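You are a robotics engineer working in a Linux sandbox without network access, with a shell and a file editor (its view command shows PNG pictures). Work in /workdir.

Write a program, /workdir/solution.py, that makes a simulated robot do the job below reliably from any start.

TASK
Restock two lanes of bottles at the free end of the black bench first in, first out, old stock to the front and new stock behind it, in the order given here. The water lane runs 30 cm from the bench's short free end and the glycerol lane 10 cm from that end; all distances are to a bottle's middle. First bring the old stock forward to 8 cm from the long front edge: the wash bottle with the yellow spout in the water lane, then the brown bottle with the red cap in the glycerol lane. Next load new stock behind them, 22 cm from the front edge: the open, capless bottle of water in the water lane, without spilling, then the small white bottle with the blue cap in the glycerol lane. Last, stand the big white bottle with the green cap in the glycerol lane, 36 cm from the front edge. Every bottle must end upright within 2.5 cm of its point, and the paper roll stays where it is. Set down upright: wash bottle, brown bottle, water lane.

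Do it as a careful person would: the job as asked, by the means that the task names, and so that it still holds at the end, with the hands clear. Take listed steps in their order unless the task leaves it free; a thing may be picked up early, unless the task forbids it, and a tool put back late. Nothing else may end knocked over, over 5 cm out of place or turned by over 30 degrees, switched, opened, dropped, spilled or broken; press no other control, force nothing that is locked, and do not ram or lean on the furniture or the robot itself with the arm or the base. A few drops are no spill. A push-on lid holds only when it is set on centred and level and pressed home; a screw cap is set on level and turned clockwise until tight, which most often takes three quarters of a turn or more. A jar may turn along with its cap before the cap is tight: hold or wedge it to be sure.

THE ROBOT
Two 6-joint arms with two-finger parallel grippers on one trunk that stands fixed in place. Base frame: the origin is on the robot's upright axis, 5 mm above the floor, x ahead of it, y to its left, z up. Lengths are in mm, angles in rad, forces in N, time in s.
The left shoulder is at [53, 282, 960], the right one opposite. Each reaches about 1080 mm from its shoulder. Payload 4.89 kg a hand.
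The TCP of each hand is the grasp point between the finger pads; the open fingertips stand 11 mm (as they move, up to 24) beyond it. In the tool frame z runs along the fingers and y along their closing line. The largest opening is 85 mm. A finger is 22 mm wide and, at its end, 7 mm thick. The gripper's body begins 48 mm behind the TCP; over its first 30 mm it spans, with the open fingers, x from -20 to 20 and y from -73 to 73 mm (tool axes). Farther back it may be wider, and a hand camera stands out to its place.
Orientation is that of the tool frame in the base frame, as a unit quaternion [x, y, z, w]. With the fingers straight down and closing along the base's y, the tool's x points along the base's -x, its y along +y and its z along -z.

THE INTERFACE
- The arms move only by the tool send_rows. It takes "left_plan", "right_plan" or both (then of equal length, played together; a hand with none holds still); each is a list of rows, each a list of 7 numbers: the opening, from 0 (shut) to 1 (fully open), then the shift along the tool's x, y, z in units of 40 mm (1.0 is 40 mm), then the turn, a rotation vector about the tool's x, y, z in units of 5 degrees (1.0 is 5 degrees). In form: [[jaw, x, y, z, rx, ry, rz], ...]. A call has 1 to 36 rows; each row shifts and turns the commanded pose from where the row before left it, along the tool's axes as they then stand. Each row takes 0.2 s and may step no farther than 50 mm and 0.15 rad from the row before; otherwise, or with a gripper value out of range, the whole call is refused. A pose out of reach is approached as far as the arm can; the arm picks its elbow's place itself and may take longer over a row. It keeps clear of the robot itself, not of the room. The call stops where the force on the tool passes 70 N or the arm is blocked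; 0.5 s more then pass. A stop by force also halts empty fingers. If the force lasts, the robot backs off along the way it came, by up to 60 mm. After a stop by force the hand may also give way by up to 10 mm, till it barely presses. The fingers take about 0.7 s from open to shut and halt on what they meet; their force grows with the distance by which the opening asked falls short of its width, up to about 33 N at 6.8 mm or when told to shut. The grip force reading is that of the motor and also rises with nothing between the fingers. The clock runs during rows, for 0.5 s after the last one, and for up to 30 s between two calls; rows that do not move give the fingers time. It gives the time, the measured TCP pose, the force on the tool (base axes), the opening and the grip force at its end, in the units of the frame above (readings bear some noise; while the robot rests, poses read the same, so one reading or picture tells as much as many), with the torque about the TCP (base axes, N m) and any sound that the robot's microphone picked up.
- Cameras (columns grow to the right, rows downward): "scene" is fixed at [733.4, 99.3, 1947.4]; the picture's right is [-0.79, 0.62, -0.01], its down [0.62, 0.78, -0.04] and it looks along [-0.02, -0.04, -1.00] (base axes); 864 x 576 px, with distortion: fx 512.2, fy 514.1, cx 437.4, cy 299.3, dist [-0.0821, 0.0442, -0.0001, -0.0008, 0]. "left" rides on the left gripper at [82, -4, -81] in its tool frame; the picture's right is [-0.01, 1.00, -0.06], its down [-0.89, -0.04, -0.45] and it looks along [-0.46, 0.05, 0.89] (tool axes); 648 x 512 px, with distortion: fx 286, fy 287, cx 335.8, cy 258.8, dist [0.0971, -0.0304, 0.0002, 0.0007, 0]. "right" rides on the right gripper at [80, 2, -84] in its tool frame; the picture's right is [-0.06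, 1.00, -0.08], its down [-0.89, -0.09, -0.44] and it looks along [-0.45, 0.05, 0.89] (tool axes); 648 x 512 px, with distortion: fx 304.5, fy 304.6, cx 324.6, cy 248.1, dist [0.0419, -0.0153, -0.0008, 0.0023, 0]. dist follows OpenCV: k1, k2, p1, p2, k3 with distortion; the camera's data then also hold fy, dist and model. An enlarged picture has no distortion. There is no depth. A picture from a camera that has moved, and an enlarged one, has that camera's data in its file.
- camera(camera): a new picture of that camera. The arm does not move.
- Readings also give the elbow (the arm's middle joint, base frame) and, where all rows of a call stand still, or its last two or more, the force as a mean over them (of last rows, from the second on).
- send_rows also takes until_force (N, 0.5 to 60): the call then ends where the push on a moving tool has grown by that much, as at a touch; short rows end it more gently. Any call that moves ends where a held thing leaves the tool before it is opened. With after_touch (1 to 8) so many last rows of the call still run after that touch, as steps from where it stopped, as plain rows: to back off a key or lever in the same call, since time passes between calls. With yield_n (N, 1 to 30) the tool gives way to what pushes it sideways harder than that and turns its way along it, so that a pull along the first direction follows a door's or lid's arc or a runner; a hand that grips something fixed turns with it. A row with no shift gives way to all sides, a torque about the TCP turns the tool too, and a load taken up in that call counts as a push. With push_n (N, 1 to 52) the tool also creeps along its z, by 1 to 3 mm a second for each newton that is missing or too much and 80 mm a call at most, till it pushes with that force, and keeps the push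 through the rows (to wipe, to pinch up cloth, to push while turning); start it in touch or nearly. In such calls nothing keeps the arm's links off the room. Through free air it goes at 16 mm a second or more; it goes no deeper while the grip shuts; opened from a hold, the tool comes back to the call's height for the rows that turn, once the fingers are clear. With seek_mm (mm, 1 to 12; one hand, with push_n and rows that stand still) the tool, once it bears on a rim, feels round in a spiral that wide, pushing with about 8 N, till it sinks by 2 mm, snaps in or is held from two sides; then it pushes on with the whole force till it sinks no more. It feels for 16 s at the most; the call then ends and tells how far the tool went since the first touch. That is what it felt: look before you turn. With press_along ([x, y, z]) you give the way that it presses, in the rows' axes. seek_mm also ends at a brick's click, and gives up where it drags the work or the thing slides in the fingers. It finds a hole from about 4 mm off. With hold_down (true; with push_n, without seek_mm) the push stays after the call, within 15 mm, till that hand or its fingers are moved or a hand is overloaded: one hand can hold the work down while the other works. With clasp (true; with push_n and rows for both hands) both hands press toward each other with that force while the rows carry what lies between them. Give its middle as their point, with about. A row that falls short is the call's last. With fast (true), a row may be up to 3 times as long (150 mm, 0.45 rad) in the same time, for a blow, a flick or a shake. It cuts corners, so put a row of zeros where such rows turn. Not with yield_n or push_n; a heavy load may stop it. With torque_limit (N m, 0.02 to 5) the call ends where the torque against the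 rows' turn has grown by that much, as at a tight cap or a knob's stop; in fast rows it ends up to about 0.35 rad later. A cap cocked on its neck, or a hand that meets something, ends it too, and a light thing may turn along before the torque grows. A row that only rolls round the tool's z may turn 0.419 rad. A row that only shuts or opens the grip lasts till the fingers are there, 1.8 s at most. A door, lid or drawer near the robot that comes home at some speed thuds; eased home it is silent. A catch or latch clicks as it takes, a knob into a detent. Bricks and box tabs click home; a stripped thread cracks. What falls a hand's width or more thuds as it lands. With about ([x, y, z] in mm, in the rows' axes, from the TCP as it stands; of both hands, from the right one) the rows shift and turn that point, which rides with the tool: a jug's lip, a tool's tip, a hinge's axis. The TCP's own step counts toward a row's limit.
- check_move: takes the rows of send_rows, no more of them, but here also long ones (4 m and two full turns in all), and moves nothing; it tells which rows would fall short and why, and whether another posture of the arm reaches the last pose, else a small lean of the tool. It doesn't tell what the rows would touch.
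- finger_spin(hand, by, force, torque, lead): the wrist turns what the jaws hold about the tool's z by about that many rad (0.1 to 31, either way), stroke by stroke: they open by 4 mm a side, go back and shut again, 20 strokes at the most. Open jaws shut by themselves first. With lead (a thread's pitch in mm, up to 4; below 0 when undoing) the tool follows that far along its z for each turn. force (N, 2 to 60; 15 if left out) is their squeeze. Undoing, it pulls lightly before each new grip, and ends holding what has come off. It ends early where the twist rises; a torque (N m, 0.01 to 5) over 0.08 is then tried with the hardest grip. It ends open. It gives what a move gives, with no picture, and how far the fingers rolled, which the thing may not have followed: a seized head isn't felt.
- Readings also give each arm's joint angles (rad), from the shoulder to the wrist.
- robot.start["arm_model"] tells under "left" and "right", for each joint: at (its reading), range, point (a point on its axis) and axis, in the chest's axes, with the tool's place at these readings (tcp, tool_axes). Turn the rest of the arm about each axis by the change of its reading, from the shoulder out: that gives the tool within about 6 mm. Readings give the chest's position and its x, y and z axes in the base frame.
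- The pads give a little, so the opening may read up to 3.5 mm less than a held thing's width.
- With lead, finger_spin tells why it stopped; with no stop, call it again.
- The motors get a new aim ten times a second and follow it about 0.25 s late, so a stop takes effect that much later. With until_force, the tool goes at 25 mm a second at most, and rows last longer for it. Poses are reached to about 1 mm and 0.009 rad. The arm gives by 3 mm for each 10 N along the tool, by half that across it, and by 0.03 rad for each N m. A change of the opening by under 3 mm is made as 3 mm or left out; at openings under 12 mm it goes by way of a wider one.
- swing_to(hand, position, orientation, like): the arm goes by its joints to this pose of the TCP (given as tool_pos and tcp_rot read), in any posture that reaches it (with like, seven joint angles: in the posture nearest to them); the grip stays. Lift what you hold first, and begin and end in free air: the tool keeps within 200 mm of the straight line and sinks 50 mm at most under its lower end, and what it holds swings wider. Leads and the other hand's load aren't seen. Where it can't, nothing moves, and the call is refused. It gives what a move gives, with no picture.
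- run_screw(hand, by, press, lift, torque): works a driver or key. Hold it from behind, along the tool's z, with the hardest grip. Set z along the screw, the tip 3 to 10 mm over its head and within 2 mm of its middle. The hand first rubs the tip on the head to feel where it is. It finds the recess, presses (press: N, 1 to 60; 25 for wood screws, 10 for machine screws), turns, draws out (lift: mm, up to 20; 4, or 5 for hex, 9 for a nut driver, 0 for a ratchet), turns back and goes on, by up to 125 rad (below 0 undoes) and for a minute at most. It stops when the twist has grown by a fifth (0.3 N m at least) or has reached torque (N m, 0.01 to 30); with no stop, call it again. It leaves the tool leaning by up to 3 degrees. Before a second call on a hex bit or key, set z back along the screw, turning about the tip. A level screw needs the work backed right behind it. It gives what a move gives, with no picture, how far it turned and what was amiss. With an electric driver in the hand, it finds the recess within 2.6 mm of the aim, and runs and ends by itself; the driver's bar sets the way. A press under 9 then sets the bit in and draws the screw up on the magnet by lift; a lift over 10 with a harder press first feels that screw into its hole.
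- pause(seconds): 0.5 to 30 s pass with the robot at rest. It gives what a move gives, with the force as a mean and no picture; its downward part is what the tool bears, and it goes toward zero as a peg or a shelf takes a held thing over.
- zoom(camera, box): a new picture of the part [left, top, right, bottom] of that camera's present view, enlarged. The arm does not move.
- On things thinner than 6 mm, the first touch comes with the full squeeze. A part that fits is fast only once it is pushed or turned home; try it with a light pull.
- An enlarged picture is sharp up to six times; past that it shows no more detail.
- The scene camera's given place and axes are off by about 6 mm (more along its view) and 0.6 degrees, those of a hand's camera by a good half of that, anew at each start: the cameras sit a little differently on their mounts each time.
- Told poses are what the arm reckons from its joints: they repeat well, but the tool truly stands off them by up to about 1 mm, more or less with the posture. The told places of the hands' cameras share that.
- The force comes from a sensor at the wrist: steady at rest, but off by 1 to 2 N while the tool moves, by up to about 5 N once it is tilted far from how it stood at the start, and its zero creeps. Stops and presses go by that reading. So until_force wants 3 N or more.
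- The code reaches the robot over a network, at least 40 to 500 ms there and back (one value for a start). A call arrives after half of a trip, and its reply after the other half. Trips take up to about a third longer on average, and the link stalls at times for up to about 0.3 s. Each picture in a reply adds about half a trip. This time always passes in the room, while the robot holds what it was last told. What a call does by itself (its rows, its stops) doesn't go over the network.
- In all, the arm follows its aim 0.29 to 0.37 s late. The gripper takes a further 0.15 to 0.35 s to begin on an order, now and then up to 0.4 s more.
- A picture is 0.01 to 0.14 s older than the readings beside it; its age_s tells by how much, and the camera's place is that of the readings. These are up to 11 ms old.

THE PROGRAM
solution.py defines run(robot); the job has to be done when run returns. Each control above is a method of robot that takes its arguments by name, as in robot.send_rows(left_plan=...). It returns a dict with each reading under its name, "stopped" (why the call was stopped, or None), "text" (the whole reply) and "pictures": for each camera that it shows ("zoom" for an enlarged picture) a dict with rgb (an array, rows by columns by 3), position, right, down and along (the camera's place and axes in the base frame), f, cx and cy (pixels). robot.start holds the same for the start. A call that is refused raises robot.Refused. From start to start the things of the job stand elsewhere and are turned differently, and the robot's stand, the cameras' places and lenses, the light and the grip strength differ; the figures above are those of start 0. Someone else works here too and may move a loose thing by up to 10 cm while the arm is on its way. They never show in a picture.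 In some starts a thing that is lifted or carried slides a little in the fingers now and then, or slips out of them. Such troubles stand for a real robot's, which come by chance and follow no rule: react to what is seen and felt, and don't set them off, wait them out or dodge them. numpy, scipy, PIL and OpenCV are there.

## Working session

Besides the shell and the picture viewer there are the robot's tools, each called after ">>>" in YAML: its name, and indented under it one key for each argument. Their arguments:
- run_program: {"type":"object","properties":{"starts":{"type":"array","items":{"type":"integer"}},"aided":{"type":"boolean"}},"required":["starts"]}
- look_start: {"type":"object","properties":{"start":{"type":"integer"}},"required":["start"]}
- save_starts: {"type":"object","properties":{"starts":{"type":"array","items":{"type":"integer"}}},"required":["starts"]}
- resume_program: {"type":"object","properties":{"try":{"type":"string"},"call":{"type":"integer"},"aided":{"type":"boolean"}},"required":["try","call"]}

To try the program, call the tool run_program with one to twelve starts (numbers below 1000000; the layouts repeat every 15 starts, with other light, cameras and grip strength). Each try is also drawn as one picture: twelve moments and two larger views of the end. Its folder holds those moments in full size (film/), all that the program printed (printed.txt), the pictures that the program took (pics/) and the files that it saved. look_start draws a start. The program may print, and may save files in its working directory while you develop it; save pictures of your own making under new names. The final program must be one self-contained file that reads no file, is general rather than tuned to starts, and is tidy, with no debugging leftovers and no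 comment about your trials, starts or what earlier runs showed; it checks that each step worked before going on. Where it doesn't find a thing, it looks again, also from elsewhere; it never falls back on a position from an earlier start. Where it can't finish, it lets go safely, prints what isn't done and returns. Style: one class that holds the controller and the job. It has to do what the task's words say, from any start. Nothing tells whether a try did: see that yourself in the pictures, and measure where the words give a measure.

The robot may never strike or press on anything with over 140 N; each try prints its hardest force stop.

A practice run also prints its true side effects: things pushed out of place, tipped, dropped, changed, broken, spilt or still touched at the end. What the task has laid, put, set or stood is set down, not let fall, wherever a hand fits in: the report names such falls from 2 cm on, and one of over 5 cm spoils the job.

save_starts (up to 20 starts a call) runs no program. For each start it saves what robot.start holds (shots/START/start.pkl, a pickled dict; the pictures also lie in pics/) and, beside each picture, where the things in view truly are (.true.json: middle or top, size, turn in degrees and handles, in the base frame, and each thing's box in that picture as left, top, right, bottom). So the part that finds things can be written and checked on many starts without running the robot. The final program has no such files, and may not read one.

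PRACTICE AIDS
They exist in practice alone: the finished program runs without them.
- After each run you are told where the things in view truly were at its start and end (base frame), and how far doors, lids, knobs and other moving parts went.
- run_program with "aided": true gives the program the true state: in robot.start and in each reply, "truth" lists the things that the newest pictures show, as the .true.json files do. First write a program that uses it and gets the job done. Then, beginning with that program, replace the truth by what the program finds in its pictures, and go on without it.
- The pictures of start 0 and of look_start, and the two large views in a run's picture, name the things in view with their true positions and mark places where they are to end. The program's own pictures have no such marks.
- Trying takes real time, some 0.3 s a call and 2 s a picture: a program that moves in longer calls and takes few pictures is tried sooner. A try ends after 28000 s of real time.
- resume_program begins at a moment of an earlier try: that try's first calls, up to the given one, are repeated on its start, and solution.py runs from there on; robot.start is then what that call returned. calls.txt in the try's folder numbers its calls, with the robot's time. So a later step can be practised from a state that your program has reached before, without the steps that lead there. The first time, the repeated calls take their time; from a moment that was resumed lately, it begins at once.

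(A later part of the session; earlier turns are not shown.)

View /tmp/m0.png

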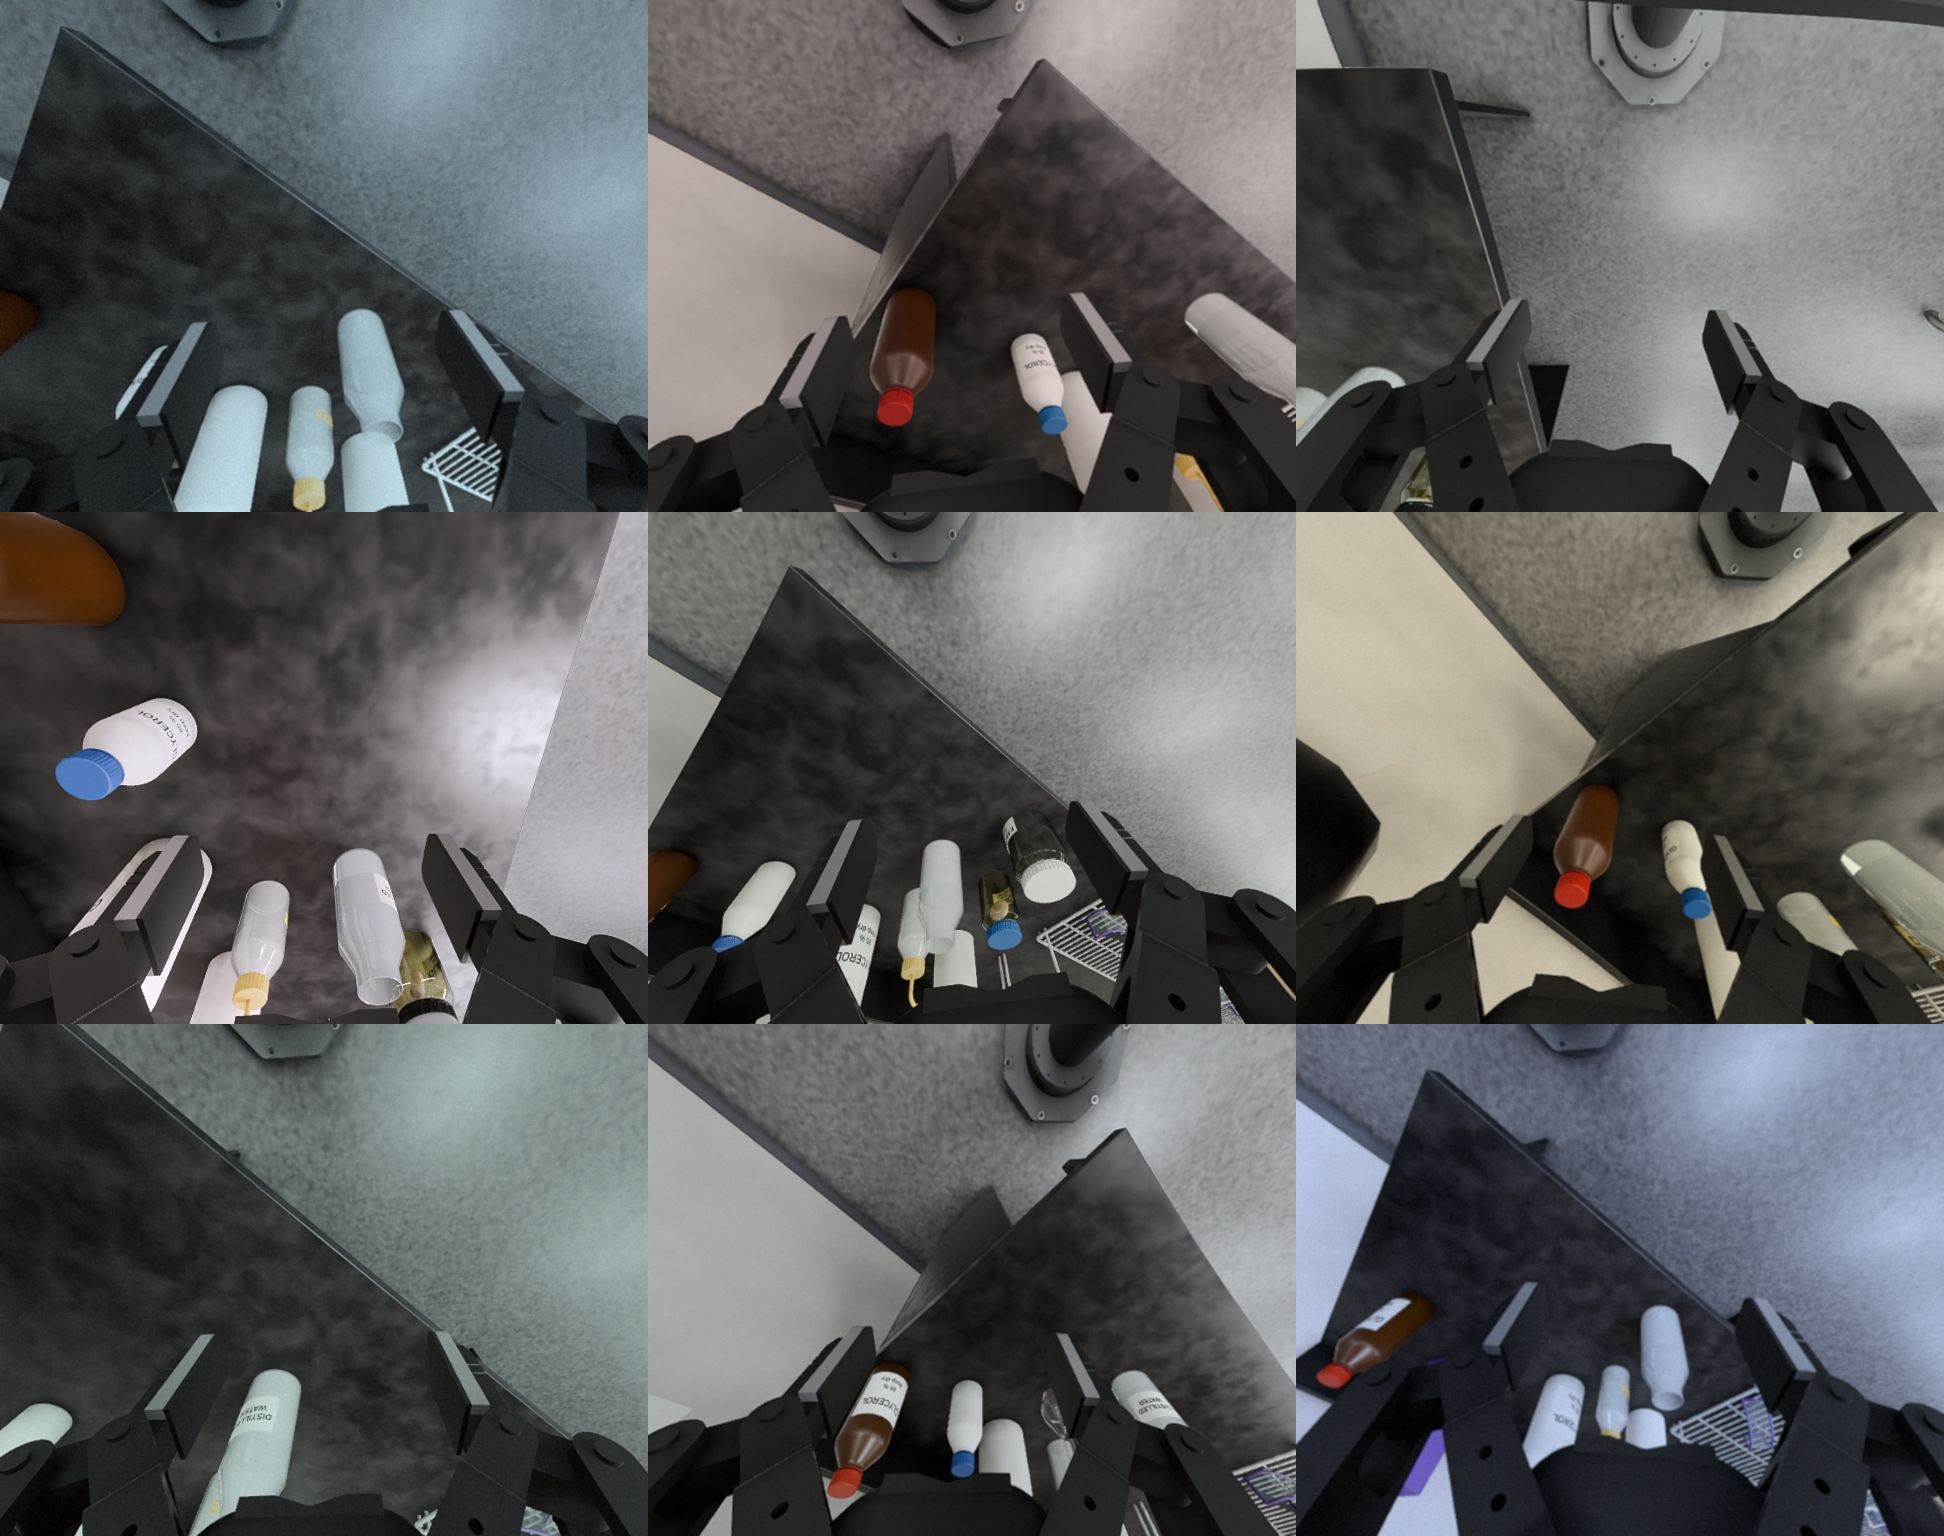

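>>> look_start:
  start: 9

```text
clock: 0.0
left_tool_pos: [534.9, 167.9, 1135.3]
left_tcp_rot: [0.0, 1.0, 0.0, 0.0]
left_wrist_force: [0.0, 0.0, 0.0]
left_torque: [0.0, 0.0, 0.0]
left_finger_gap: 85.2
left_grasp_force: 0.1
left_joint angles: [0.236, 0.068, 0.0, 1.52, 1.588, 1.571, 0.237]
left_elbow: [85.9, 406.1, 1384.3]
right_tool_pos: [478.2, -291.8, 1182.6]
right_tcp_rot: [-0.001, 1.0, 0.0, 0.001]
right_wrist_force: [0.0, 0.0, 0.0]
right_torque: [0.0, 0.0, 0.0]
right_finger_gap: 85.2
right_grasp_force: 0.1
right_joint angles: [-0.014, -0.173, 0.0, 1.627, 1.456, 1.571, -0.016]
right_elbow: [-13.1, -412.1, 1379.0]
chest position: [-0.0, 0.1, 959.7]
chest axes: [[1.0, 0.0, 0.0], [0.0, 1.0, 0.0], [0.0, 0.0, 1.0]]
pictures: runs/002_start9/pics/000_scene.png, runs/002_start9/pics/000_right.png, runs/002_start9/pics/000_left.png
```

```bash
cd /workdir && cat shots/1/pics/000_*.true.json | head -c 2500; echo; cat > tab.py <<'E'
import json,pickle,sys,numpy as np
for i in range(20):
    s=pickle.load(open(f'shots/{i}/start.pkl','rb'))
    th={}
    for c in ['scene','left','right']:
        for t in json.load(open(f'shots/{i}/pics/000_{c}.true.json'))['things']:
            if 'centre' in t: th[tuple(t['centre'])]=t
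            else: print('   ??',t)
    p=s['pictures']['scene']
    print(i,'cam',p['position'],p['f'],'L',s['left_tool_pos'],'R',s['right_tool_pos'],s['pictures']['left']['f'],s['pictures']['right']['f'])
    print('    ',' | '.join(f"{t['name'][:5]} {t['centre'][0]:.0f},{t['centre'][1]:.0f} {[int(x) for x in t['size']]} y{t['yaw']:.0f}" for t in sorted(th.values(),key=lambda t:(t['name'],t['size'][2]))), list(th.values())[0]['foot_top_z'][0])
E
python3 tab.py
```

```text
{"time_s": 0.0, "things": [{"name": "wash bottle", "centre": [805.0, -637.0, 984.0], "size": [106.0, 69.0, 195.0], "yaw": 163.0, "tilt": 0, "foot_top_z": [886.0, 1081.0], "box": [-10, 387, 31, 453]}, {"name": "wash worktop", "top": [1010.0, -574.0, 886.0], "size": [1450.0, 680.0], "yaw": -176.0}, {"name": "glycerol bottle", "centre": [370.0, -778.0, 981.0], "size": [76.0, 76.0, 190.0], "yaw": -43.0, "tilt": 0, "foot_top_z": [886.0, 1076.0]}, {"name": "water bottle", "centre": [735.0, -490.0, 976.0], "size": [80.0, 80.0, 180.0], "yaw": -159.0, "tilt": 0, "foot_top_z": [886.0, 1066.0], "box": [-10, 366, 109, 456]}, {"name": "glycerol bottle", "centre": [508.0, -730.0, 961.0], "size": [64.0, 64.0, 150.0], "yaw": -152.0, "tilt": 0, "foot_top_z": [886.0, 1036.0]}, {"name": "glycerol bottle", "centre": [719.0, -762.0, 1006.0], "size": [104.0, 104.0, 240.0], "yaw": -6.0, "tilt": 0, "foot_top_z": [886.0, 1126.0]}]}{"time_s": 0.0, "things": [{"name": "wash bottle", "centre": [805.0, -637.0, 984.0], "size": [106.0, 69.0, 195.0], "yaw": 163.0, "tilt": 0, "foot_top_z": [886.0, 1081.0], "box": [229, 369, 289, 504]}, {"name": "wash worktop", "top": [1010.0, -574.0, 886.0], "size": [1450.0, 680.0], "yaw": -176.0}, {"name": "glycerol bottle", "centre": [370.0, -778.0, 981.0], "size": [76.0, 76.0, 190.0], "yaw": -43.0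, "tilt": 0, "foot_top_z": [886.0, 1076.0], "box": [-18, -7, 126, 115]}, {"name": "water bottle", "centre": [735.0, -490.0, 976.0], "size": [80.0, 80.0, 180.0], "yaw": -159.0, "tilt": 0, "foot_top_z": [886.0, 1066.0], "box": [332, 336, 407, 494]}, {"name": "glycerol bottle", "centre": [508.0, -730.0, 961.0], "size": [64.0, 64.0, 150.0], "yaw": -152.0, "tilt": 0, "foot_top_z": [886.0, 1036.0], "box": [55, 184, 197, 288]}, {"name": "glycerol bottle", "centre": [719.0, -762.0, 1006.0], "size": [104.0, 104.0, 240.0], "yaw": -6.0, "tilt": 0, "foot_top_z": [886.0, 1126.0], "box": [34, 326, 212, 549]}]}{"time_s": 0.0, "things": [{"name": "wash bottle", "centre": [805.0, -637.0, 984.0], "size": [106.0, 69.0, 195.0], "yaw": 163.0, "tilt": 0, "foot_top_z": [886.0, 1081.0], "box": [192, 249, 279, 348]}, {"name": "wash worktop", "top": [1010.0, -574.0, 886.0], "size": [1450.0, 680.0], "yaw": -176.0}, {"name": "glycerol bottle", "centre": [370.0, -778.0, 981.0], "size": [76.0, 76.0, 190.0], "yaw": -43.0, "tilt": 0, "foot_top_z": [886.0, 1076.0], "box": [443, 136, 487, 234]}, {"name": "water bottle", "centre": [735.0, -490.0, 976.0], "size": [80.0, 80.0, 180.0], "yaw": -159
0 cam [ 733.4   99.3 1947.4] 512.2 L [494.1, 264.7, 1187.1] R [462.6, -104.4, 1199.5] 286.0 304.5
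     glyce 794,9 [64, 64, 150] y-99 | glyce 681,-185 [76, 76, 190] y31 | glyce 917,100 [104, 104, 240] y57 | wash  937,242 [112, 77, 207] y-150 | water 752,327 [80, 80, 180] y99 875.0
   ?? {'name': 'wash worktop', 'top': [1010.0, -574.0, 886.0], 'size': [1450.0, 680.0], 'yaw': -176.0}
   ?? {'name': 'wash worktop', 'top': [1010.0, -574.0, 886.0], 'size': [1450.0, 680.0], 'yaw': -176.0}
   ?? {'name': 'wash worktop', 'top': [1010.0, -574.0, 886.0], 'size': [1450.0, 680.0], 'yaw': -176.0}
1 cam [ 728.3  120.7 1766.3] 677.6 L [380.6, -75.5, 1117.0] R [476.8, -559.1, 1173.5] 253.4 303.9
     glyce 508,-730 [64, 64, 150] y-152 | glyce 370,-778 [76, 76, 190] y-43 | glyce 719,-762 [104, 104, 240] y-6 | wash  805,-637 [106, 69, 195] y163 | water 735,-490 [80, 80, 180] y-159 886.0
   ?? {'name': 'wash worktop', 'top': [1095.0, 186.0, 879.0], 'size': [1450.0, 680.0], 'yaw': -135.0}
   ?? {'name': 'wash worktop', 'top': [1095.0, 186.0, 879.0], 'size': [1450.0, 680.0], 'yaw': -135.0}
   ?? {'name': 'wash worktop', 'top': [1095.0, 186.0, 879.0], 'size': [1450.0, 680.0], 'yaw': -135.0}
2 cam [ 748.6  -69.4 1935.4] 443.1 L [462.7, 102.5, 1204.7] R [615.3, -393.3, 1162.3] 256.0 229.8
     empty 772,233 [100, 100, 140] y-9 | glyce 825,-282 [64, 64, 150] y1 | glyce 773,-440 [76, 76, 190] y64 | glyce 1007,-169 [104, 104, 240] y-148 | wash  976,-8 [96, 76, 197] y-147 | water 826,49 [80, 80, 180] y80 879.0
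   ?? {'name': 'wash worktop', 'top': [1105.0, 151.0, 875.0], 'size': [1450.0, 680.0], 'yaw': -136.0}
   ?? {'name': 'wash worktop', 'top': [1105.0, 151.0, 875.0], 'size': [1450.0, 680.0], 'yaw': -136.0}
   ?? {'name': 'wash worktop', 'top': [1105.0, 151.0, 875.0], 'size': [1450.0, 680.0], 'yaw': -136.0}
3 cam [ 799.3  191.5 1897. ] 697.7 L [453.9, 138.7, 1234.8] R [445.9, -338.8, 1135.4] 285.8 281.4
     glyce 792,-218 [64, 64, 150] y141 | glyce 713,-344 [76, 76, 190] y175 | glyce 918,-150 [104, 104, 240] y-17 | speci 779,196 [80, 80, 135] y-46 | wash  989,-7 [105, 78, 218] y-151 | water 856,34 [80, 80, 180] y17 875.0
   ?? {'name': 'wash worktop', 'top': [1088.0, 120.0, 888.0], 'size': [1450.0, 680.0], 'yaw': -137.0}
   ?? {'name': 'wash worktop', 'top': [1088.0, 120.0, 888.0], 'size': [1450.0, 680.0], 'yaw': -137.0}
   ?? {'name': 'wash worktop', 'top': [1088.0, 120.0, 888.0], 'size': [1450.0, 680.0], 'yaw': -137.0}
4 cam [ 752.    -5.5 1922. ] 687.5 L [387.4, 25.8, 1213.2] R [467.3, -309.4, 1200.1] 294.0 287.3
     glyce 787,-308 [64, 64, 150] y99 | glyce 698,-469 [76, 76, 190] y143 | glyce 937,-232 [104, 104, 240] y-45 | wash  971,-83 [98, 79, 209] y-134 | water 804,-24 [80, 80, 180] y60 888.0
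5 cam [ 975.8  456.7 2220.2] 672.9 L [511.7, 228.7, 1196.2] R [453.2, -138.4, 1219.3] 239.4 256.2
     glyce 850,-30 [64, 64, 150] y139 | glyce 768,-147 [76, 76, 190] y-122 | glyce 964,75 [104, 104, 240] y88 | wash  1027,246 [96, 71, 220] y-127 | water 848,281 [80, 80, 180] y149 883.0
   ?? {'name': 'wash worktop', 'top': [1082.0, 141.0, 876.0], 'size': [1450.0, 680.0], 'yaw': -137.0}
   ?? {'name': 'wash worktop', 'top': [1082.0, 141.0, 876.0], 'size': [1450.0, 680.0], 'yaw': -137.0}
   ?? {'name': 'wash worktop', 'top': [1082.0, 141.0, 876.0], 'size': [1450.0, 680.0], 'yaw': -137.0}
6 cam [ 612.4  127.3 1910.7] 588.2 L [454.0, 139.0, 1236.0] R [501.0, -251.6, 1214.2] 246.7 324.6
     glyce 808,-141 [64, 64, 150] y-69 | glyce 763,-265 [76, 76, 190] y57 | glyce 919,-79 [104, 104, 240] y133 | wash  959,114 [96, 75, 222] y-137 | water 799,203 [80, 80, 180] y-96 875.0
7 cam [ 772.8  -33.3 1911.6] 489.3 L [546.7, 122.2, 1153.5] R [462.1, -317.1, 1217.5] 257.8 251.1
     glyce 748,-226 [64, 64, 150] y131 | glyce 644,-378 [76, 76, 190] y-115 | glyce 887,-159 [104, 104, 240] y131 | wash  939,-23 [99, 79, 195] y-149 | water 780,120 [80, 80, 180] y78 875.0
8 cam [ 706.4   56.8 1893.7] 578.8 L [495.8, 260.5, 1214.7] R [522.9, -202.1, 1145.1] 271.1 296.3
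     glyce 738,-37 [64, 64, 150] y-82 | glyce 668,-216 [76, 76, 190] y16 | glyce 841,65 [104, 104, 240] y155 | wash  820,231 [99, 79, 207] y-142 | water 707,257 [80, 80, 180] y-48 886.0
   ?? {'name': 'wash worktop', 'top': [1086.0, 209.0, 881.0], 'size': [1450.0, 680.0], 'yaw': -132.0}
   ?? {'name': 'wash worktop', 'top': [1086.0, 209.0, 881.0], 'size': [1450.0, 680.0], 'yaw': -132.0}
   ?? {'name': 'wash worktop', 'top': [1086.0, 209.0, 881.0], 'size': [1450.0, 680.0], 'yaw': -132.0}
9 cam [ 633.5  170.8 1887.7] 564.8 L [534.9, 167.9, 1135.3] R [478.2, -291.8, 1182.6] 281.8 241.1
     glyce 854,-290 [64, 64, 150] y65 | glyce 814,-448 [76, 76, 190] y-118 | glyce 991,-203 [104, 104, 240] y143 | wash  1049,-33 [97, 70, 212] y-124 | water 815,65 [80, 80, 180] y-69 881.0
   ?? {'name': 'wash worktop', 'top': [1121.0, 264.0, 888.0], 'size': [1450.0, 680.0], 'yaw': -134.0}
   ?? {'name': 'wash worktop', 'top': [1121.0, 264.0, 888.0], 'size': [1450.0, 680.0], 'yaw': -134.0}
   ?? {'name': 'wash worktop', 'top': [1121.0, 264.0, 888.0], 'size': [1450.0, 680.0], 'yaw': -134.0}
10 cam [ 932.6  216.2 1913.2] 442.4 L [500.3, 252.5, 1189.1] R [532.9, -174.4, 1171.5] 275.9 227.4
     glyce 852,-47 [64, 64, 150] y-125 | glyce 739,-245 [76, 76, 190] y125 | glyce 979,44 [104, 104, 240] y31 | wash  1017,195 [101, 73, 201] y-133 | water 826,296 [80, 80, 180] y-55 888.0
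11 cam [ 850.3   71.8 1864.7] 552.4 L [468.1, 72.2, 1150.2] R [438.6, -348.5, 1235.3] 228.4 276.3
     glyce 742,-275 [64, 64, 150] y-92 | glyce 646,-375 [76, 76, 190] y172 | glyce 921,-194 [104, 104, 240] y-63 | wash  877,-30 [97, 72, 211] y-166 | water 755,69 [80, 80, 180] y-147 880.0
   ?? {'name': 'wash worktop', 'top': [1081.0, 143.0, 883.0], 'size': [1450.0, 680.0], 'yaw': -136.0}
   ?? {'name': 'wash worktop', 'top': [1081.0, 143.0, 883.0], 'size': [1450.0, 680.0], 'yaw': -136.0}
   ?? {'name': 'wash worktop', 'top': [1081.0, 143.0, 883.0], 'size': [1450.0, 680.0], 'yaw': -136.0}
12 cam [ 798.4  213.8 1900.7] 593.2 L [540.9, 147.0, 1143.7] R [470.7, -305.3, 1189.7] 240.2 296.1
     glyce 758,-153 [64, 64, 150] y179 | glyce 692,-307 [76, 76, 190] y53 | glyce 944,-41 [104, 104, 240] y-55 | wash  889,94 [97, 77, 220] y-138 | water 728,206 [80, 80, 180] y79 883.0
13 cam [ 821.3   18.4 1941.8] 459.4 L [446.1, 160.9, 1221.5] R [493.2, -265.9, 1137.1] 249.6 281.9
     glyce 741,-114 [64, 64, 150] y-161 | glyce 675,-214 [76, 76, 190] y35 | glyce 892,-43 [104, 104, 240] y133 | speci 806,-399 [80, 80, 100] y-130 | wash  963,132 [108, 69, 200] y-154 | water 794,192 [80, 80, 180] y-55 885.0
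   ?? {'name': 'wash worktop', 'top': [1109.0, 303.0, 878.0], 'size': [1450.0, 680.0], 'yaw': -130.0}
   ?? {'name': 'wash worktop', 'top': [1109.0, 303.0, 878.0], 'size': [1450.0, 680.0], 'yaw': -130.0}
   ?? {'name': 'wash worktop', 'top': [1109.0, 303.0, 878.0], 'size': [1450.0, 680.0], 'yaw': -130.0}
14 cam [ 981.3  306.1 1900.4] 442.0 L [489.4, 273.8, 1228.1] R [509.8, -232.1, 1129.8] 259.6 267.0
     glyce 872,-27 [64, 64, 150] y-162 | glyce 802,-199 [76, 76, 190] y-55 | glyce 1049,114 [104, 104, 240] y-149 | wash  998,252 [97, 69, 208] y-159 | water 798,337 [80, 80, 180] y132 878.0
15 cam [ 840.8  240.7 1915.3] 484.9 L [494.8, 262.6, 1144.3] R [520.6, -207.8, 1170.9] 268.1 299.6
     glyce 794,9 [64, 64, 150] y-99 | glyce 681,-185 [76, 76, 190] y31 | glyce 917,100 [104, 104, 240] y57 | wash  937,242 [112, 77, 207] y-150 | water 752,327 [80, 80, 180] y99 875.0
   ?? {'name': 'wash worktop', 'top': [1010.0, -574.0, 886.0], 'size': [1450.0, 680.0], 'yaw': -176.0}
   ?? {'name': 'wash worktop', 'top': [1010.0, -574.0, 886.0], 'size': [1450.0, 680.0], 'yaw': -176.0}
   ?? {'name': 'wash worktop', 'top': [1010.0, -574.0, 886.0], 'size': [1450.0, 680.0], 'yaw': -176.0}
16 cam [ 869.3 -371.6 1933.3] 615.0 L [381.8, -68.5, 1217.2] R [368.9, -466.8, 1149.7] 254.5 299.0
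     glyce 508,-730 [64, 64, 150] y-152 | glyce 370,-778 [76, 76, 190] y-43 | glyce 719,-762 [104, 104, 240] y-6 | wash  805,-637 [106, 69, 195] y163 | water 735,-490 [80, 80, 180] y-159 886.0
   ?? {'name': 'wash worktop', 'top': [1095.0, 186.0, 879.0], 'size': [1450.0, 680.0], 'yaw': -135.0}
   ?? {'name': 'wash worktop', 'top': [1095.0, 186.0, 879.0], 'size': [1450.0, 680.0], 'yaw': -135.0}
   ?? {'name': 'wash worktop', 'top': [1095.0, 186.0, 879.0], 'size': [1450.0, 680.0], 'yaw': -135.0}
17 cam [ 642.2  126.2 1882.6] 599.1 L [543.0, 138.4, 1160.6] R [498.7, -255.9, 1217.5] 296.1 275.8
     empty 772,233 [100, 100, 140] y-9 | glyce 825,-282 [64, 64, 150] y1 | glyce 773,-439 [76, 76, 190] y64 | glyce 1007,-169 [104, 104, 240] y-148 | speci 936,164 [80, 80, 130] y124 | wash  976,-8 [96, 76, 197] y-147 | water 826,49 [80, 80, 180] y80 879.0
   ?? {'name': 'wash worktop', 'top': [1105.0, 151.0, 875.0], 'size': [1450.0, 680.0], 'yaw': -136.0}
   ?? {'name': 'wash worktop', 'top': [1105.0, 151.0, 875.0], 'size': [1450.0, 680.0], 'yaw': -136.0}
   ?? {'name': 'wash worktop', 'top': [1105.0, 151.0, 875.0], 'size': [1450.0, 680.0], 'yaw': -136.0}
18 cam [ 953.2   89.3 1863.8] 514.0 L [586.4, 167.3, 1138.6] R [505.3, -386.5, 1209.3] 247.2 274.4
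     glyce 792,-218 [64, 64, 150] y141 | glyce 713,-344 [76, 76, 190] y175 | glyce 918,-150 [104, 104, 240] y-17 | speci 779,196 [80, 80, 135] y-46 | wash  989,-7 [105, 78, 218] y-151 | water 856,34 [80, 80, 180] y17 875.0
19 cam [ 824.5   74.9 1887.5] 658.7 L [543.6, 136.5, 1161.4] R [414.6, -378.1, 1142.2] 265.4 262.7
     glyce 787,-308 [64, 64, 150] y99 | glyce 698,-469 [76, 76, 190] y143 | glyce 937,-232 [104, 104, 240] y-45 | laund 931,189 [165, 92, 283] y-54 | wash  971,-83 [98, 79, 209] y-134 | water 804,-24 [80, 80, 180] y60 888.0
```

View /workdir/runs/002_start9/pics/000_scene.png

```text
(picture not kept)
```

>>> save_starts:
  starts: [20,21,22,23,24,25,26,27,28,29,30,31,32,33,34,35,36,37,38,39]

```text
shots/20: start.pkl, pics/000_scene.true.json, pics/000_right.true.json, pics/000_left.true.json
shots/21: start.pkl, pics/000_scene.true.json, pics/000_right.true.json, pics/000_left.true.json
shots/22: start.pkl, pics/000_scene.true.json, pics/000_right.true.json, pics/000_left.true.json
shots/23: start.pkl, pics/000_scene.true.json, pics/000_right.true.json, pics/000_left.true.json
shots/24: start.pkl, pics/000_scene.true.json, pics/000_right.true.json, pics/000_left.true.json
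shots/25: start.pkl, pics/000_scene.true.json, pics/000_right.true.json, pics/000_left.true.json
shots/26: start.pkl, pics/000_scene.true.json, pics/000_right.true.json, pics/000_left.true.json
shots/27: start.pkl, pics/000_scene.true.json, pics/000_right.true.json, pics/000_left.true.json
shots/28: start.pkl, pics/000_scene.true.json, pics/000_right.true.json, pics/000_left.true.json
shots/29: start.pkl, pics/000_scene.true.json, pics/000_right.true.json, pics/000_left.true.json
shots/30: start.pkl, pics/000_scene.true.json, pics/000_right.true.json, pics/000_left.true.json
shots/31: start.pkl, pics/000_scene.true.json, pics/000_right.true.json, pics/000_left.true.json
shots/32: start.pkl, pics/000_scene.true.json, pics/000_right.true.json, pics/000_left.true.json
shots/33: start.pkl, pics/000_scene.true.json, pics/000_right.true.json, pics/000_left.true.json
shots/34: start.pkl, pics/000_scene.true.json, pics/000_right.true.json, pics/000_left.true.json
shots/35: start.pkl, pics/000_scene.true.json, pics/000_right.true.json, pics/000_left.true.json
shots/36: start.pkl, pics/000_scene.true.json, pics/000_right.true.json, pics/000_left.true.json
shots/37: start.pkl, pics/000_scene.true.json, pics/000_right.true.json, pics/000_left.true.json
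shots/38: start.pkl, pics/000_scene.true.json, pics/000_right.true.json, pics/000_left.true.json
shots/39: start.pkl, pics/000_scene.true.json, pics/000_right.true.json, pics/000_left.true.json
```

>>> save_starts:
  starts: [40,41,42,43,44,45,46,47,48,49,50,51,52,53,54,55,56,57,58,59]

```text
shots/40: start.pkl, pics/000_scene.true.json, pics/000_right.true.json, pics/000_left.true.json
shots/41: start.pkl, pics/000_scene.true.json, pics/000_right.true.json, pics/000_left.true.json
shots/42: start.pkl, pics/000_scene.true.json, pics/000_right.true.json, pics/000_left.true.json
shots/43: start.pkl, pics/000_scene.true.json, pics/000_right.true.json, pics/000_left.true.json
shots/44: start.pkl, pics/000_scene.true.json, pics/000_right.true.json, pics/000_left.true.json
shots/45: start.pkl, pics/000_scene.true.json, pics/000_right.true.json, pics/000_left.true.json
shots/46: start.pkl, pics/000_scene.true.json, pics/000_right.true.json, pics/000_left.true.json
shots/47: start.pkl, pics/000_scene.true.json, pics/000_right.true.json, pics/000_left.true.json
shots/48: start.pkl, pics/000_scene.true.json, pics/000_right.true.json, pics/000_left.true.json
shots/49: start.pkl, pics/000_scene.true.json, pics/000_right.true.json, pics/000_left.true.json
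shots/50: start.pkl, pics/000_scene.true.json, pics/000_right.true.json, pics/000_left.true.json
shots/51: start.pkl, pics/000_scene.true.json, pics/000_right.true.json, pics/000_left.true.json
shots/52: start.pkl, pics/000_scene.true.json, pics/000_right.true.json, pics/000_left.true.json
shots/53: start.pkl, pics/000_scene.true.json, pics/000_right.true.json, pics/000_left.true.json
shots/54: start.pkl, pics/000_scene.true.json, pics/000_right.true.json, pics/000_left.true.json
shots/55: start.pkl, pics/000_scene.true.json, pics/000_right.true.json, pics/000_left.true.json
shots/56: start.pkl, pics/000_scene.true.json, pics/000_right.true.json, pics/000_left.true.json
shots/57: start.pkl, pics/000_scene.true.json, pics/000_right.true.json, pics/000_left.true.json
shots/58: start.pkl, pics/000_scene.true.json, pics/000_right.true.json, pics/000_left.true.json
shots/59: start.pkl, pics/000_scene.true.json, pics/000_right.true.json, pics/000_left.true.json
```

```bash
cd /workdir && cat > dev.py <<'E'
import json,pickle,numpy as np,cv2
def load(i): return pickle.load(open(f'/workdir/shots/{i}/start.pkl','rb'))
def things(i):
    th={}
    for c in ['scene','left','right']:
        for t in json.load(open(f'/workdir/shots/{i}/pics/000_{c}.true.json'))['things']:
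            th[tuple(t.get('centre',t.get('top')))]=t
    return list(th.values())
def kind(t):
    if t['name']=='wash bottle': return 'wash'
    if t['name']=='water bottle': return 'water'
    if t['name']=='glycerol bottle': return {150:'small',190:'brown',240:'big'}[int(round(t['size'][2]/10)*10)]
    return t['name']
def project(p,X):
    X=np.asarray(X,float); R=np.array([p['right'],p['down'],p['along']])
    c=(X-p['position'])@R.T
    x=c[...,0]/c[...,2]; y=c[...,1]/c[...,2]
    k1,k2,p1,p2,k3=p.get('dist',np.zeros(5))
    r=x*x+y*y; g=1+k1*r+k2*r*r+k3*r**3
    xd=x*g+2*p1*x*y+p2*(r+2*x*x); yd=y*g+p1*(r+2*y*y)+2*p2*x*y
    return np.stack([xd*p['f']+p['cx'],yd*p.get('fy',p['f'])+p['cy']],-1)
def ray(p,uv):
    K=np.array([[p['f'],0,p['cx']],[0,p.get('fy',p['f']),p['cy']],[0,0,1]])
    n=cv2.undistortPoints(np.array(uv,float).reshape(-1,1,2),K,np.array(p.get('dist',np.zeros(5)),float)).reshape(-1,2)
    d=n[:,:1]*np.array(p['right'])+n[:,1:]*np.array(p['down'])+np.array(p['along'])
    return d/np.linalg.norm(d,axis=1,keepdims=True)
E
python3 -c "
from dev import *
from PIL import Image,ImageDraw
W=Image.new('RGB',(8*250,5*250))
for k,i in enumerate(range(20,60)):
    s=load(i);p=s['pictures']['scene'];T=things(i)
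    b=[t for t in T if kind(t) in('wash','water','small','brown','big')]
    o=[(t['name'],t['centre'][:2],t['size']) for t in T if t not in b and 'centre' in t]
    if o: print(i,o)
    c=np.mean([t['centre'] for t in b],0)
    uv=project(p,c); h=430*p['f']/np.linalg.norm(c-p['position'])
    im=Image.fromarray((255*(p['rgb']/255.)**0.7).astype(np.uint8)).crop((uv[0]-h,uv[1]-h,uv[0]+h,uv[1]+h)).resize((250,250),Image.LANCZOS)
    ImageDraw.Draw(im).text((2,2),str(i),fill=(255,0,0))
    W.paste(im,(250*(k%8),250*(k//8)))
W.save('/tmp/m0.png')
"
```

```text
21 [('specimen jar', [896.0, -382.0], [90.0, 90.0, 110.0])]
28 [('specimen jar', [806.0, -399.0], [80.0, 80.0, 100.0])]
32 [('empty jar', [772.0, 233.0], [100.0, 100.0, 140.0]), ('specimen jar', [936.0, 164.0], [80.0, 80.0, 130.0])]
33 [('specimen jar', [779.0, 196.0], [80.0, 80.0, 135.0])]
37 [('empty jar', [998.0, -314.0], [100.0, 100.0, 140.0])]
39 [('measuring flask', [862.0, -95.0], [71.0, 71.0, 210.0])]
42 [('specimen jar', [855.0, -288.0], [80.0, 80.0, 100.0])]
43 [('specimen jar', [806.0, -399.0], [80.0, 80.0, 100.0])]
47 [('empty jar', [772.0, 233.0], [100.0, 100.0, 140.0])]
48 [('specimen jar', [779.0, 196.0], [80.0, 80.0, 135.0])]
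58 [('specimen jar', [806.0, -399.0], [80.0, 80.0, 100.0])]
```

View /tmp/m0.png

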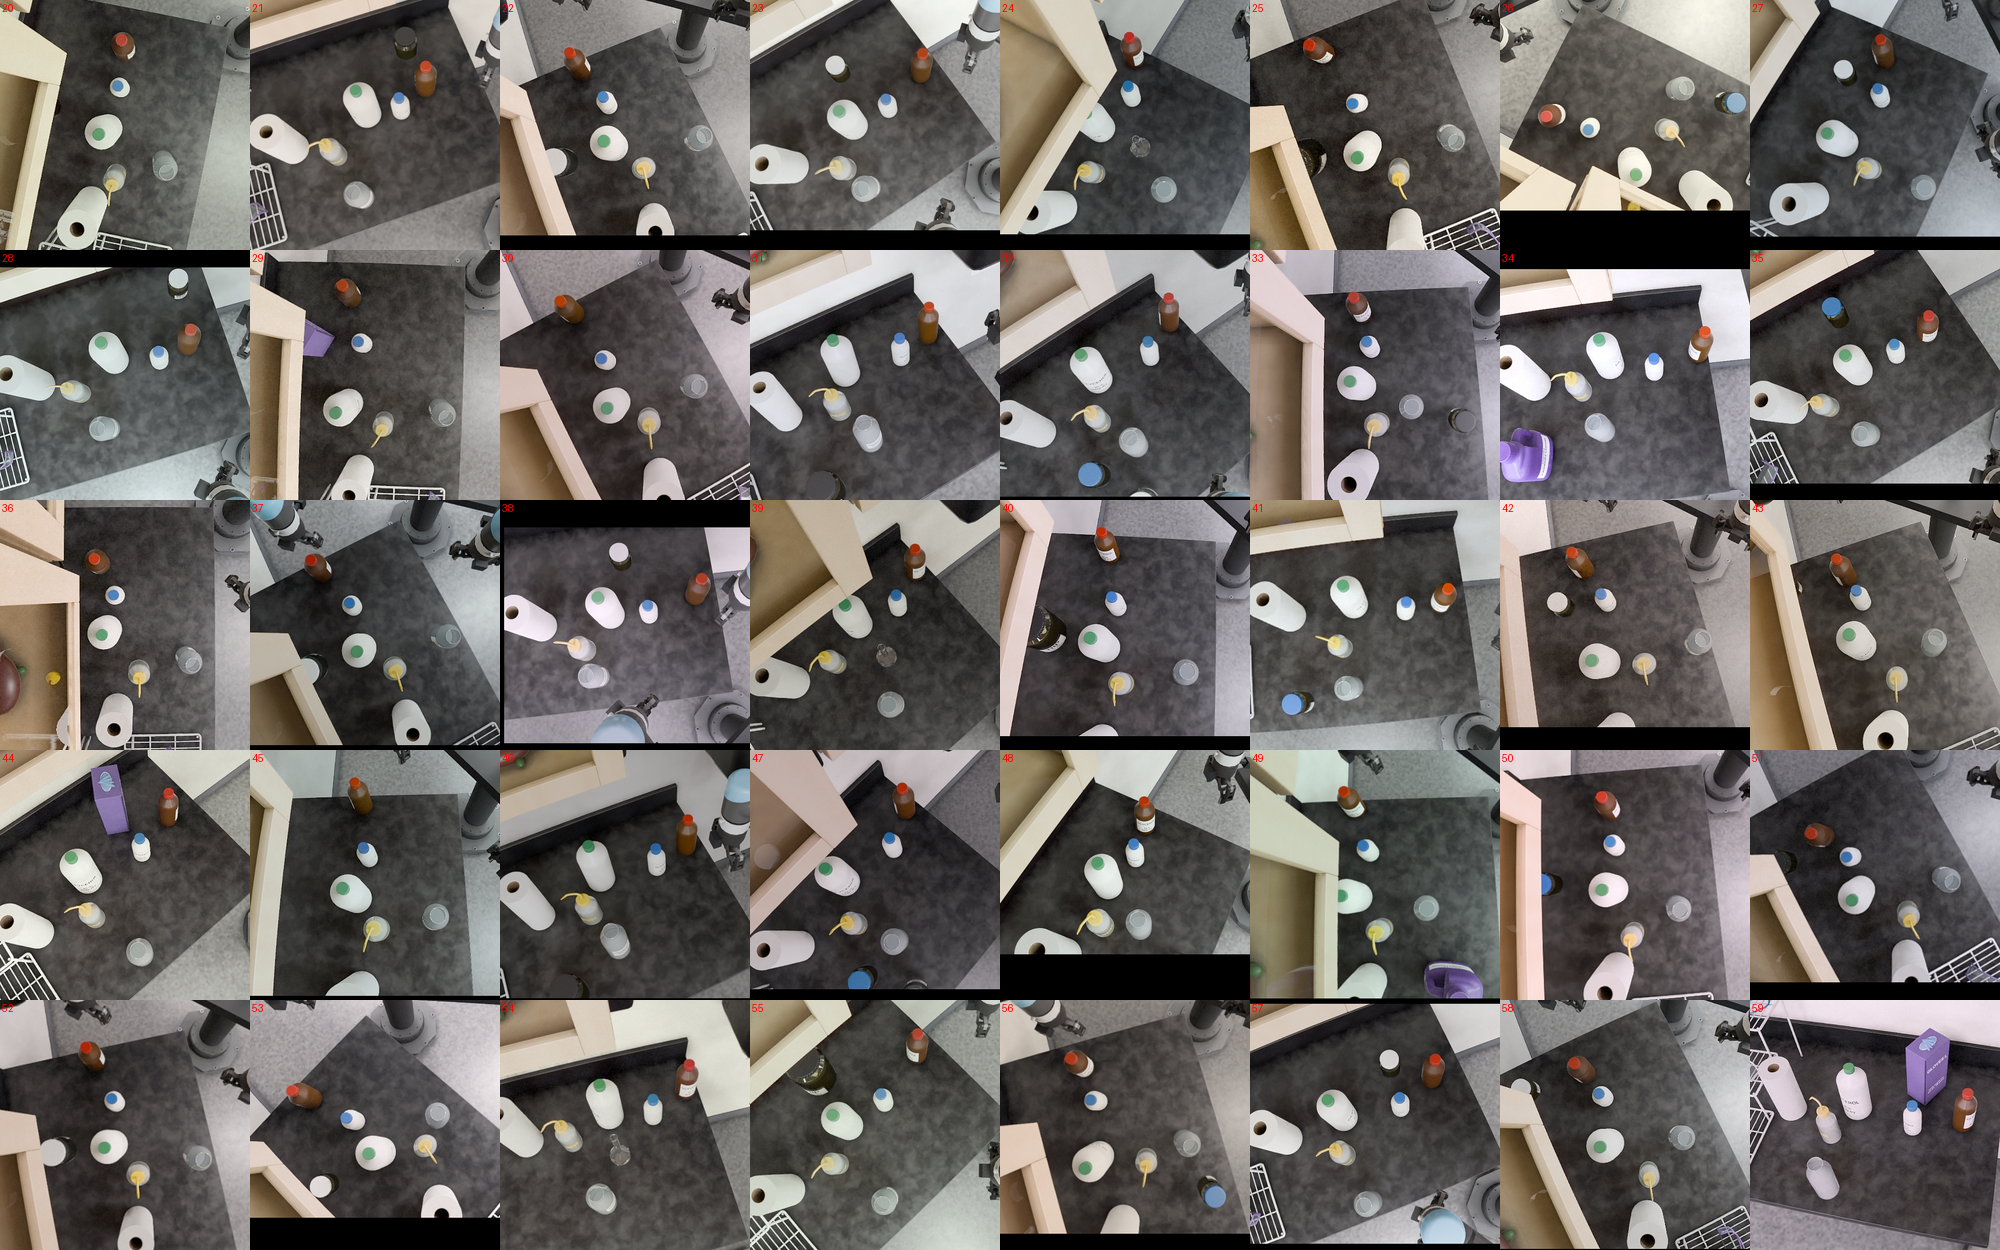

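```bash
cd /workdir && cat >> dev.py <<'E'
GOALS={0:((476,43),(696,-131),875)}
def bench(i):
    """origin, rows u,v,z"""
    for t in things(i%15):
        if 'top' in t:
            a=np.radians(t['yaw']+180); u=np.array([np.cos(a),np.sin(a),0]); v=np.array([u[1],-u[0],0])
            return np.array(t['top'])-725*u-340*v,np.array([u,v,[0,0,1]])
    if i%15 in GOALS:
        a,b,z=GOALS[i%15]; v=np.array([b[0]-a[0],b[1]-a[1],0.]); v/=np.linalg.norm(v); u=np.array([-v[1],v[0],0])
        return np.array([*a,z])-100*u-80*v,np.array([u,v,[0,0,1]])
def tri(obs):
    A=np.zeros((3,3));b=np.zeros(3);L=[]
    for i,uv in obs:
        p=load(i)['pictures']['scene'];o,R=bench(i)
        d=R@ray(p,uv)[0];c=R@(p['position']-o);M=np.eye(3)-np.outer(d,d);A+=M;b+=M@c;L.append((M,c))
    x=np.linalg.solve(A,b);return x.round(),[round(np.linalg.norm(M@(x-c))) for M,c in L]
E
python3 -c "
from dev import *
print('cab corner',tri([(4,(292,236)),(9,(336,119)),(3,(291,99)),(2,(322,357)),(0,(278,311)),(17,(302,121)),(15,(201,288))]))
print('splash top',tri([(4,(301,98)),(9,(435,109)),(3,(305,70)),(17,(415,84))]))
print('cab2 corner',tri([(0,(193,284)),(2,(258,339)),(15,(93,203)),(4,(240,76))]))
print('disp corner',tri([(9,(566,116)),(17,(555,93)),(0,(287,78)),(4,(480,50))]))
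for i in range(15):
    if bench(i) is None: print(i,'none'); continue
    o,R=bench(i)
    print(i,o.round(),[(kind(t),(R@(np.array(t['centre'])-o))[:2].round().tolist()) for t in things(i) if 'centre' in t])
from PIL import Image
W=Image.new('RGB',(864*2,576*2))
for k,i in enumerate([59,46,54,41]):
    W.paste(Image.open(f'shots/{i}/pics/000_scene.png'),(864*(k%2),576*(k//2)))
W.save('/tmp/m0.png')
"
```

```text
cab corner (array([297., 408., 564.]), [6, 6, 6, 6, 6, 5, 6])
splash top (array([ 17., 722., 125.]), [6, 7, 9, 10])
cab2 corner (array([280., 407., 745.]), [4, 6, 7, 5])
disp corner (array([-84., 476., 305.]), [5, 11, 20, 11])
0 [351.  14. 875.] [('wash', [542.0, 318.0]), ('brown', [48.0, 382.0]), ('water', [494.0, 120.0]), ('small', [271.0, 351.0]), ('big', [418.0, 391.0])]
1 [ 263. -285.  886.] [('wash', [516.0, 389.0]), ('brown', [72.0, 499.0]), ('water', [457.0, 237.0]), ('small', [213.0, 461.0]), ('big', [422.0, 507.0])]
2 [342. -86. 879.] [('wash', [504.0, 393.0]), ('brown', [55.0, 555.0]), ('water', [438.0, 247.0]), ('small', [203.0, 480.0]), ('big', [412.0, 529.0]), ('empty jar', [530.0, 78.0])]
3 [ 347. -108.  875.] [('wash', [532.0, 373.0]), ('brown', [99.0, 424.0]), ('water', [465.0, 251.0]), ('small', [244.0, 388.0]), ('big', [381.0, 427.0]), ('specimen jar', [522.0, 81.0])]
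4 [ 326. -126.  888.] [('wash', [501.0, 409.0]), ('brown', [38.0, 505.0]), ('water', [419.0, 252.0]), ('small', [213.0, 448.0]), ('big', [375.0, 494.0])]
5 none
6 [ 320. -105.  876.] [('wash', [617.0, 276.0]), ('brown', [215.0, 419.0]), ('water', [560.0, 102.0]), ('small', [332.0, 359.0]), ('big', [456.0, 390.0])]
7 none
8 none
9 [ 348. -102.  881.] [('wash', [520.0, 474.0]), ('brown', [55.0, 577.0]), ('water', [437.0, 235.0]), ('small', [199.0, 501.0]), ('big', [355.0, 545.0])]
10 [373. -21. 888.] [('wash', [603.0, 313.0]), ('brown', [93.0, 419.0]), ('water', [543.0, 106.0]), ('small', [314.0, 363.0]), ('big', [468.0, 391.0])]
11 none
12 [ 323. -116.  883.] [('wash', [553.0, 242.0]), ('brown', [133.0, 393.0]), ('water', [515.0, 49.0]), ('small', [287.0, 329.0]), ('big', [499.0, 377.0])]
13 none
14 [383. -34. 878.] [('wash', [615.0, 288.0]), ('brown', [143.0, 428.0]), ('water', [551.0, 80.0]), ('small', [320.0, 371.0]), ('big', [542.0, 416.0])]
```

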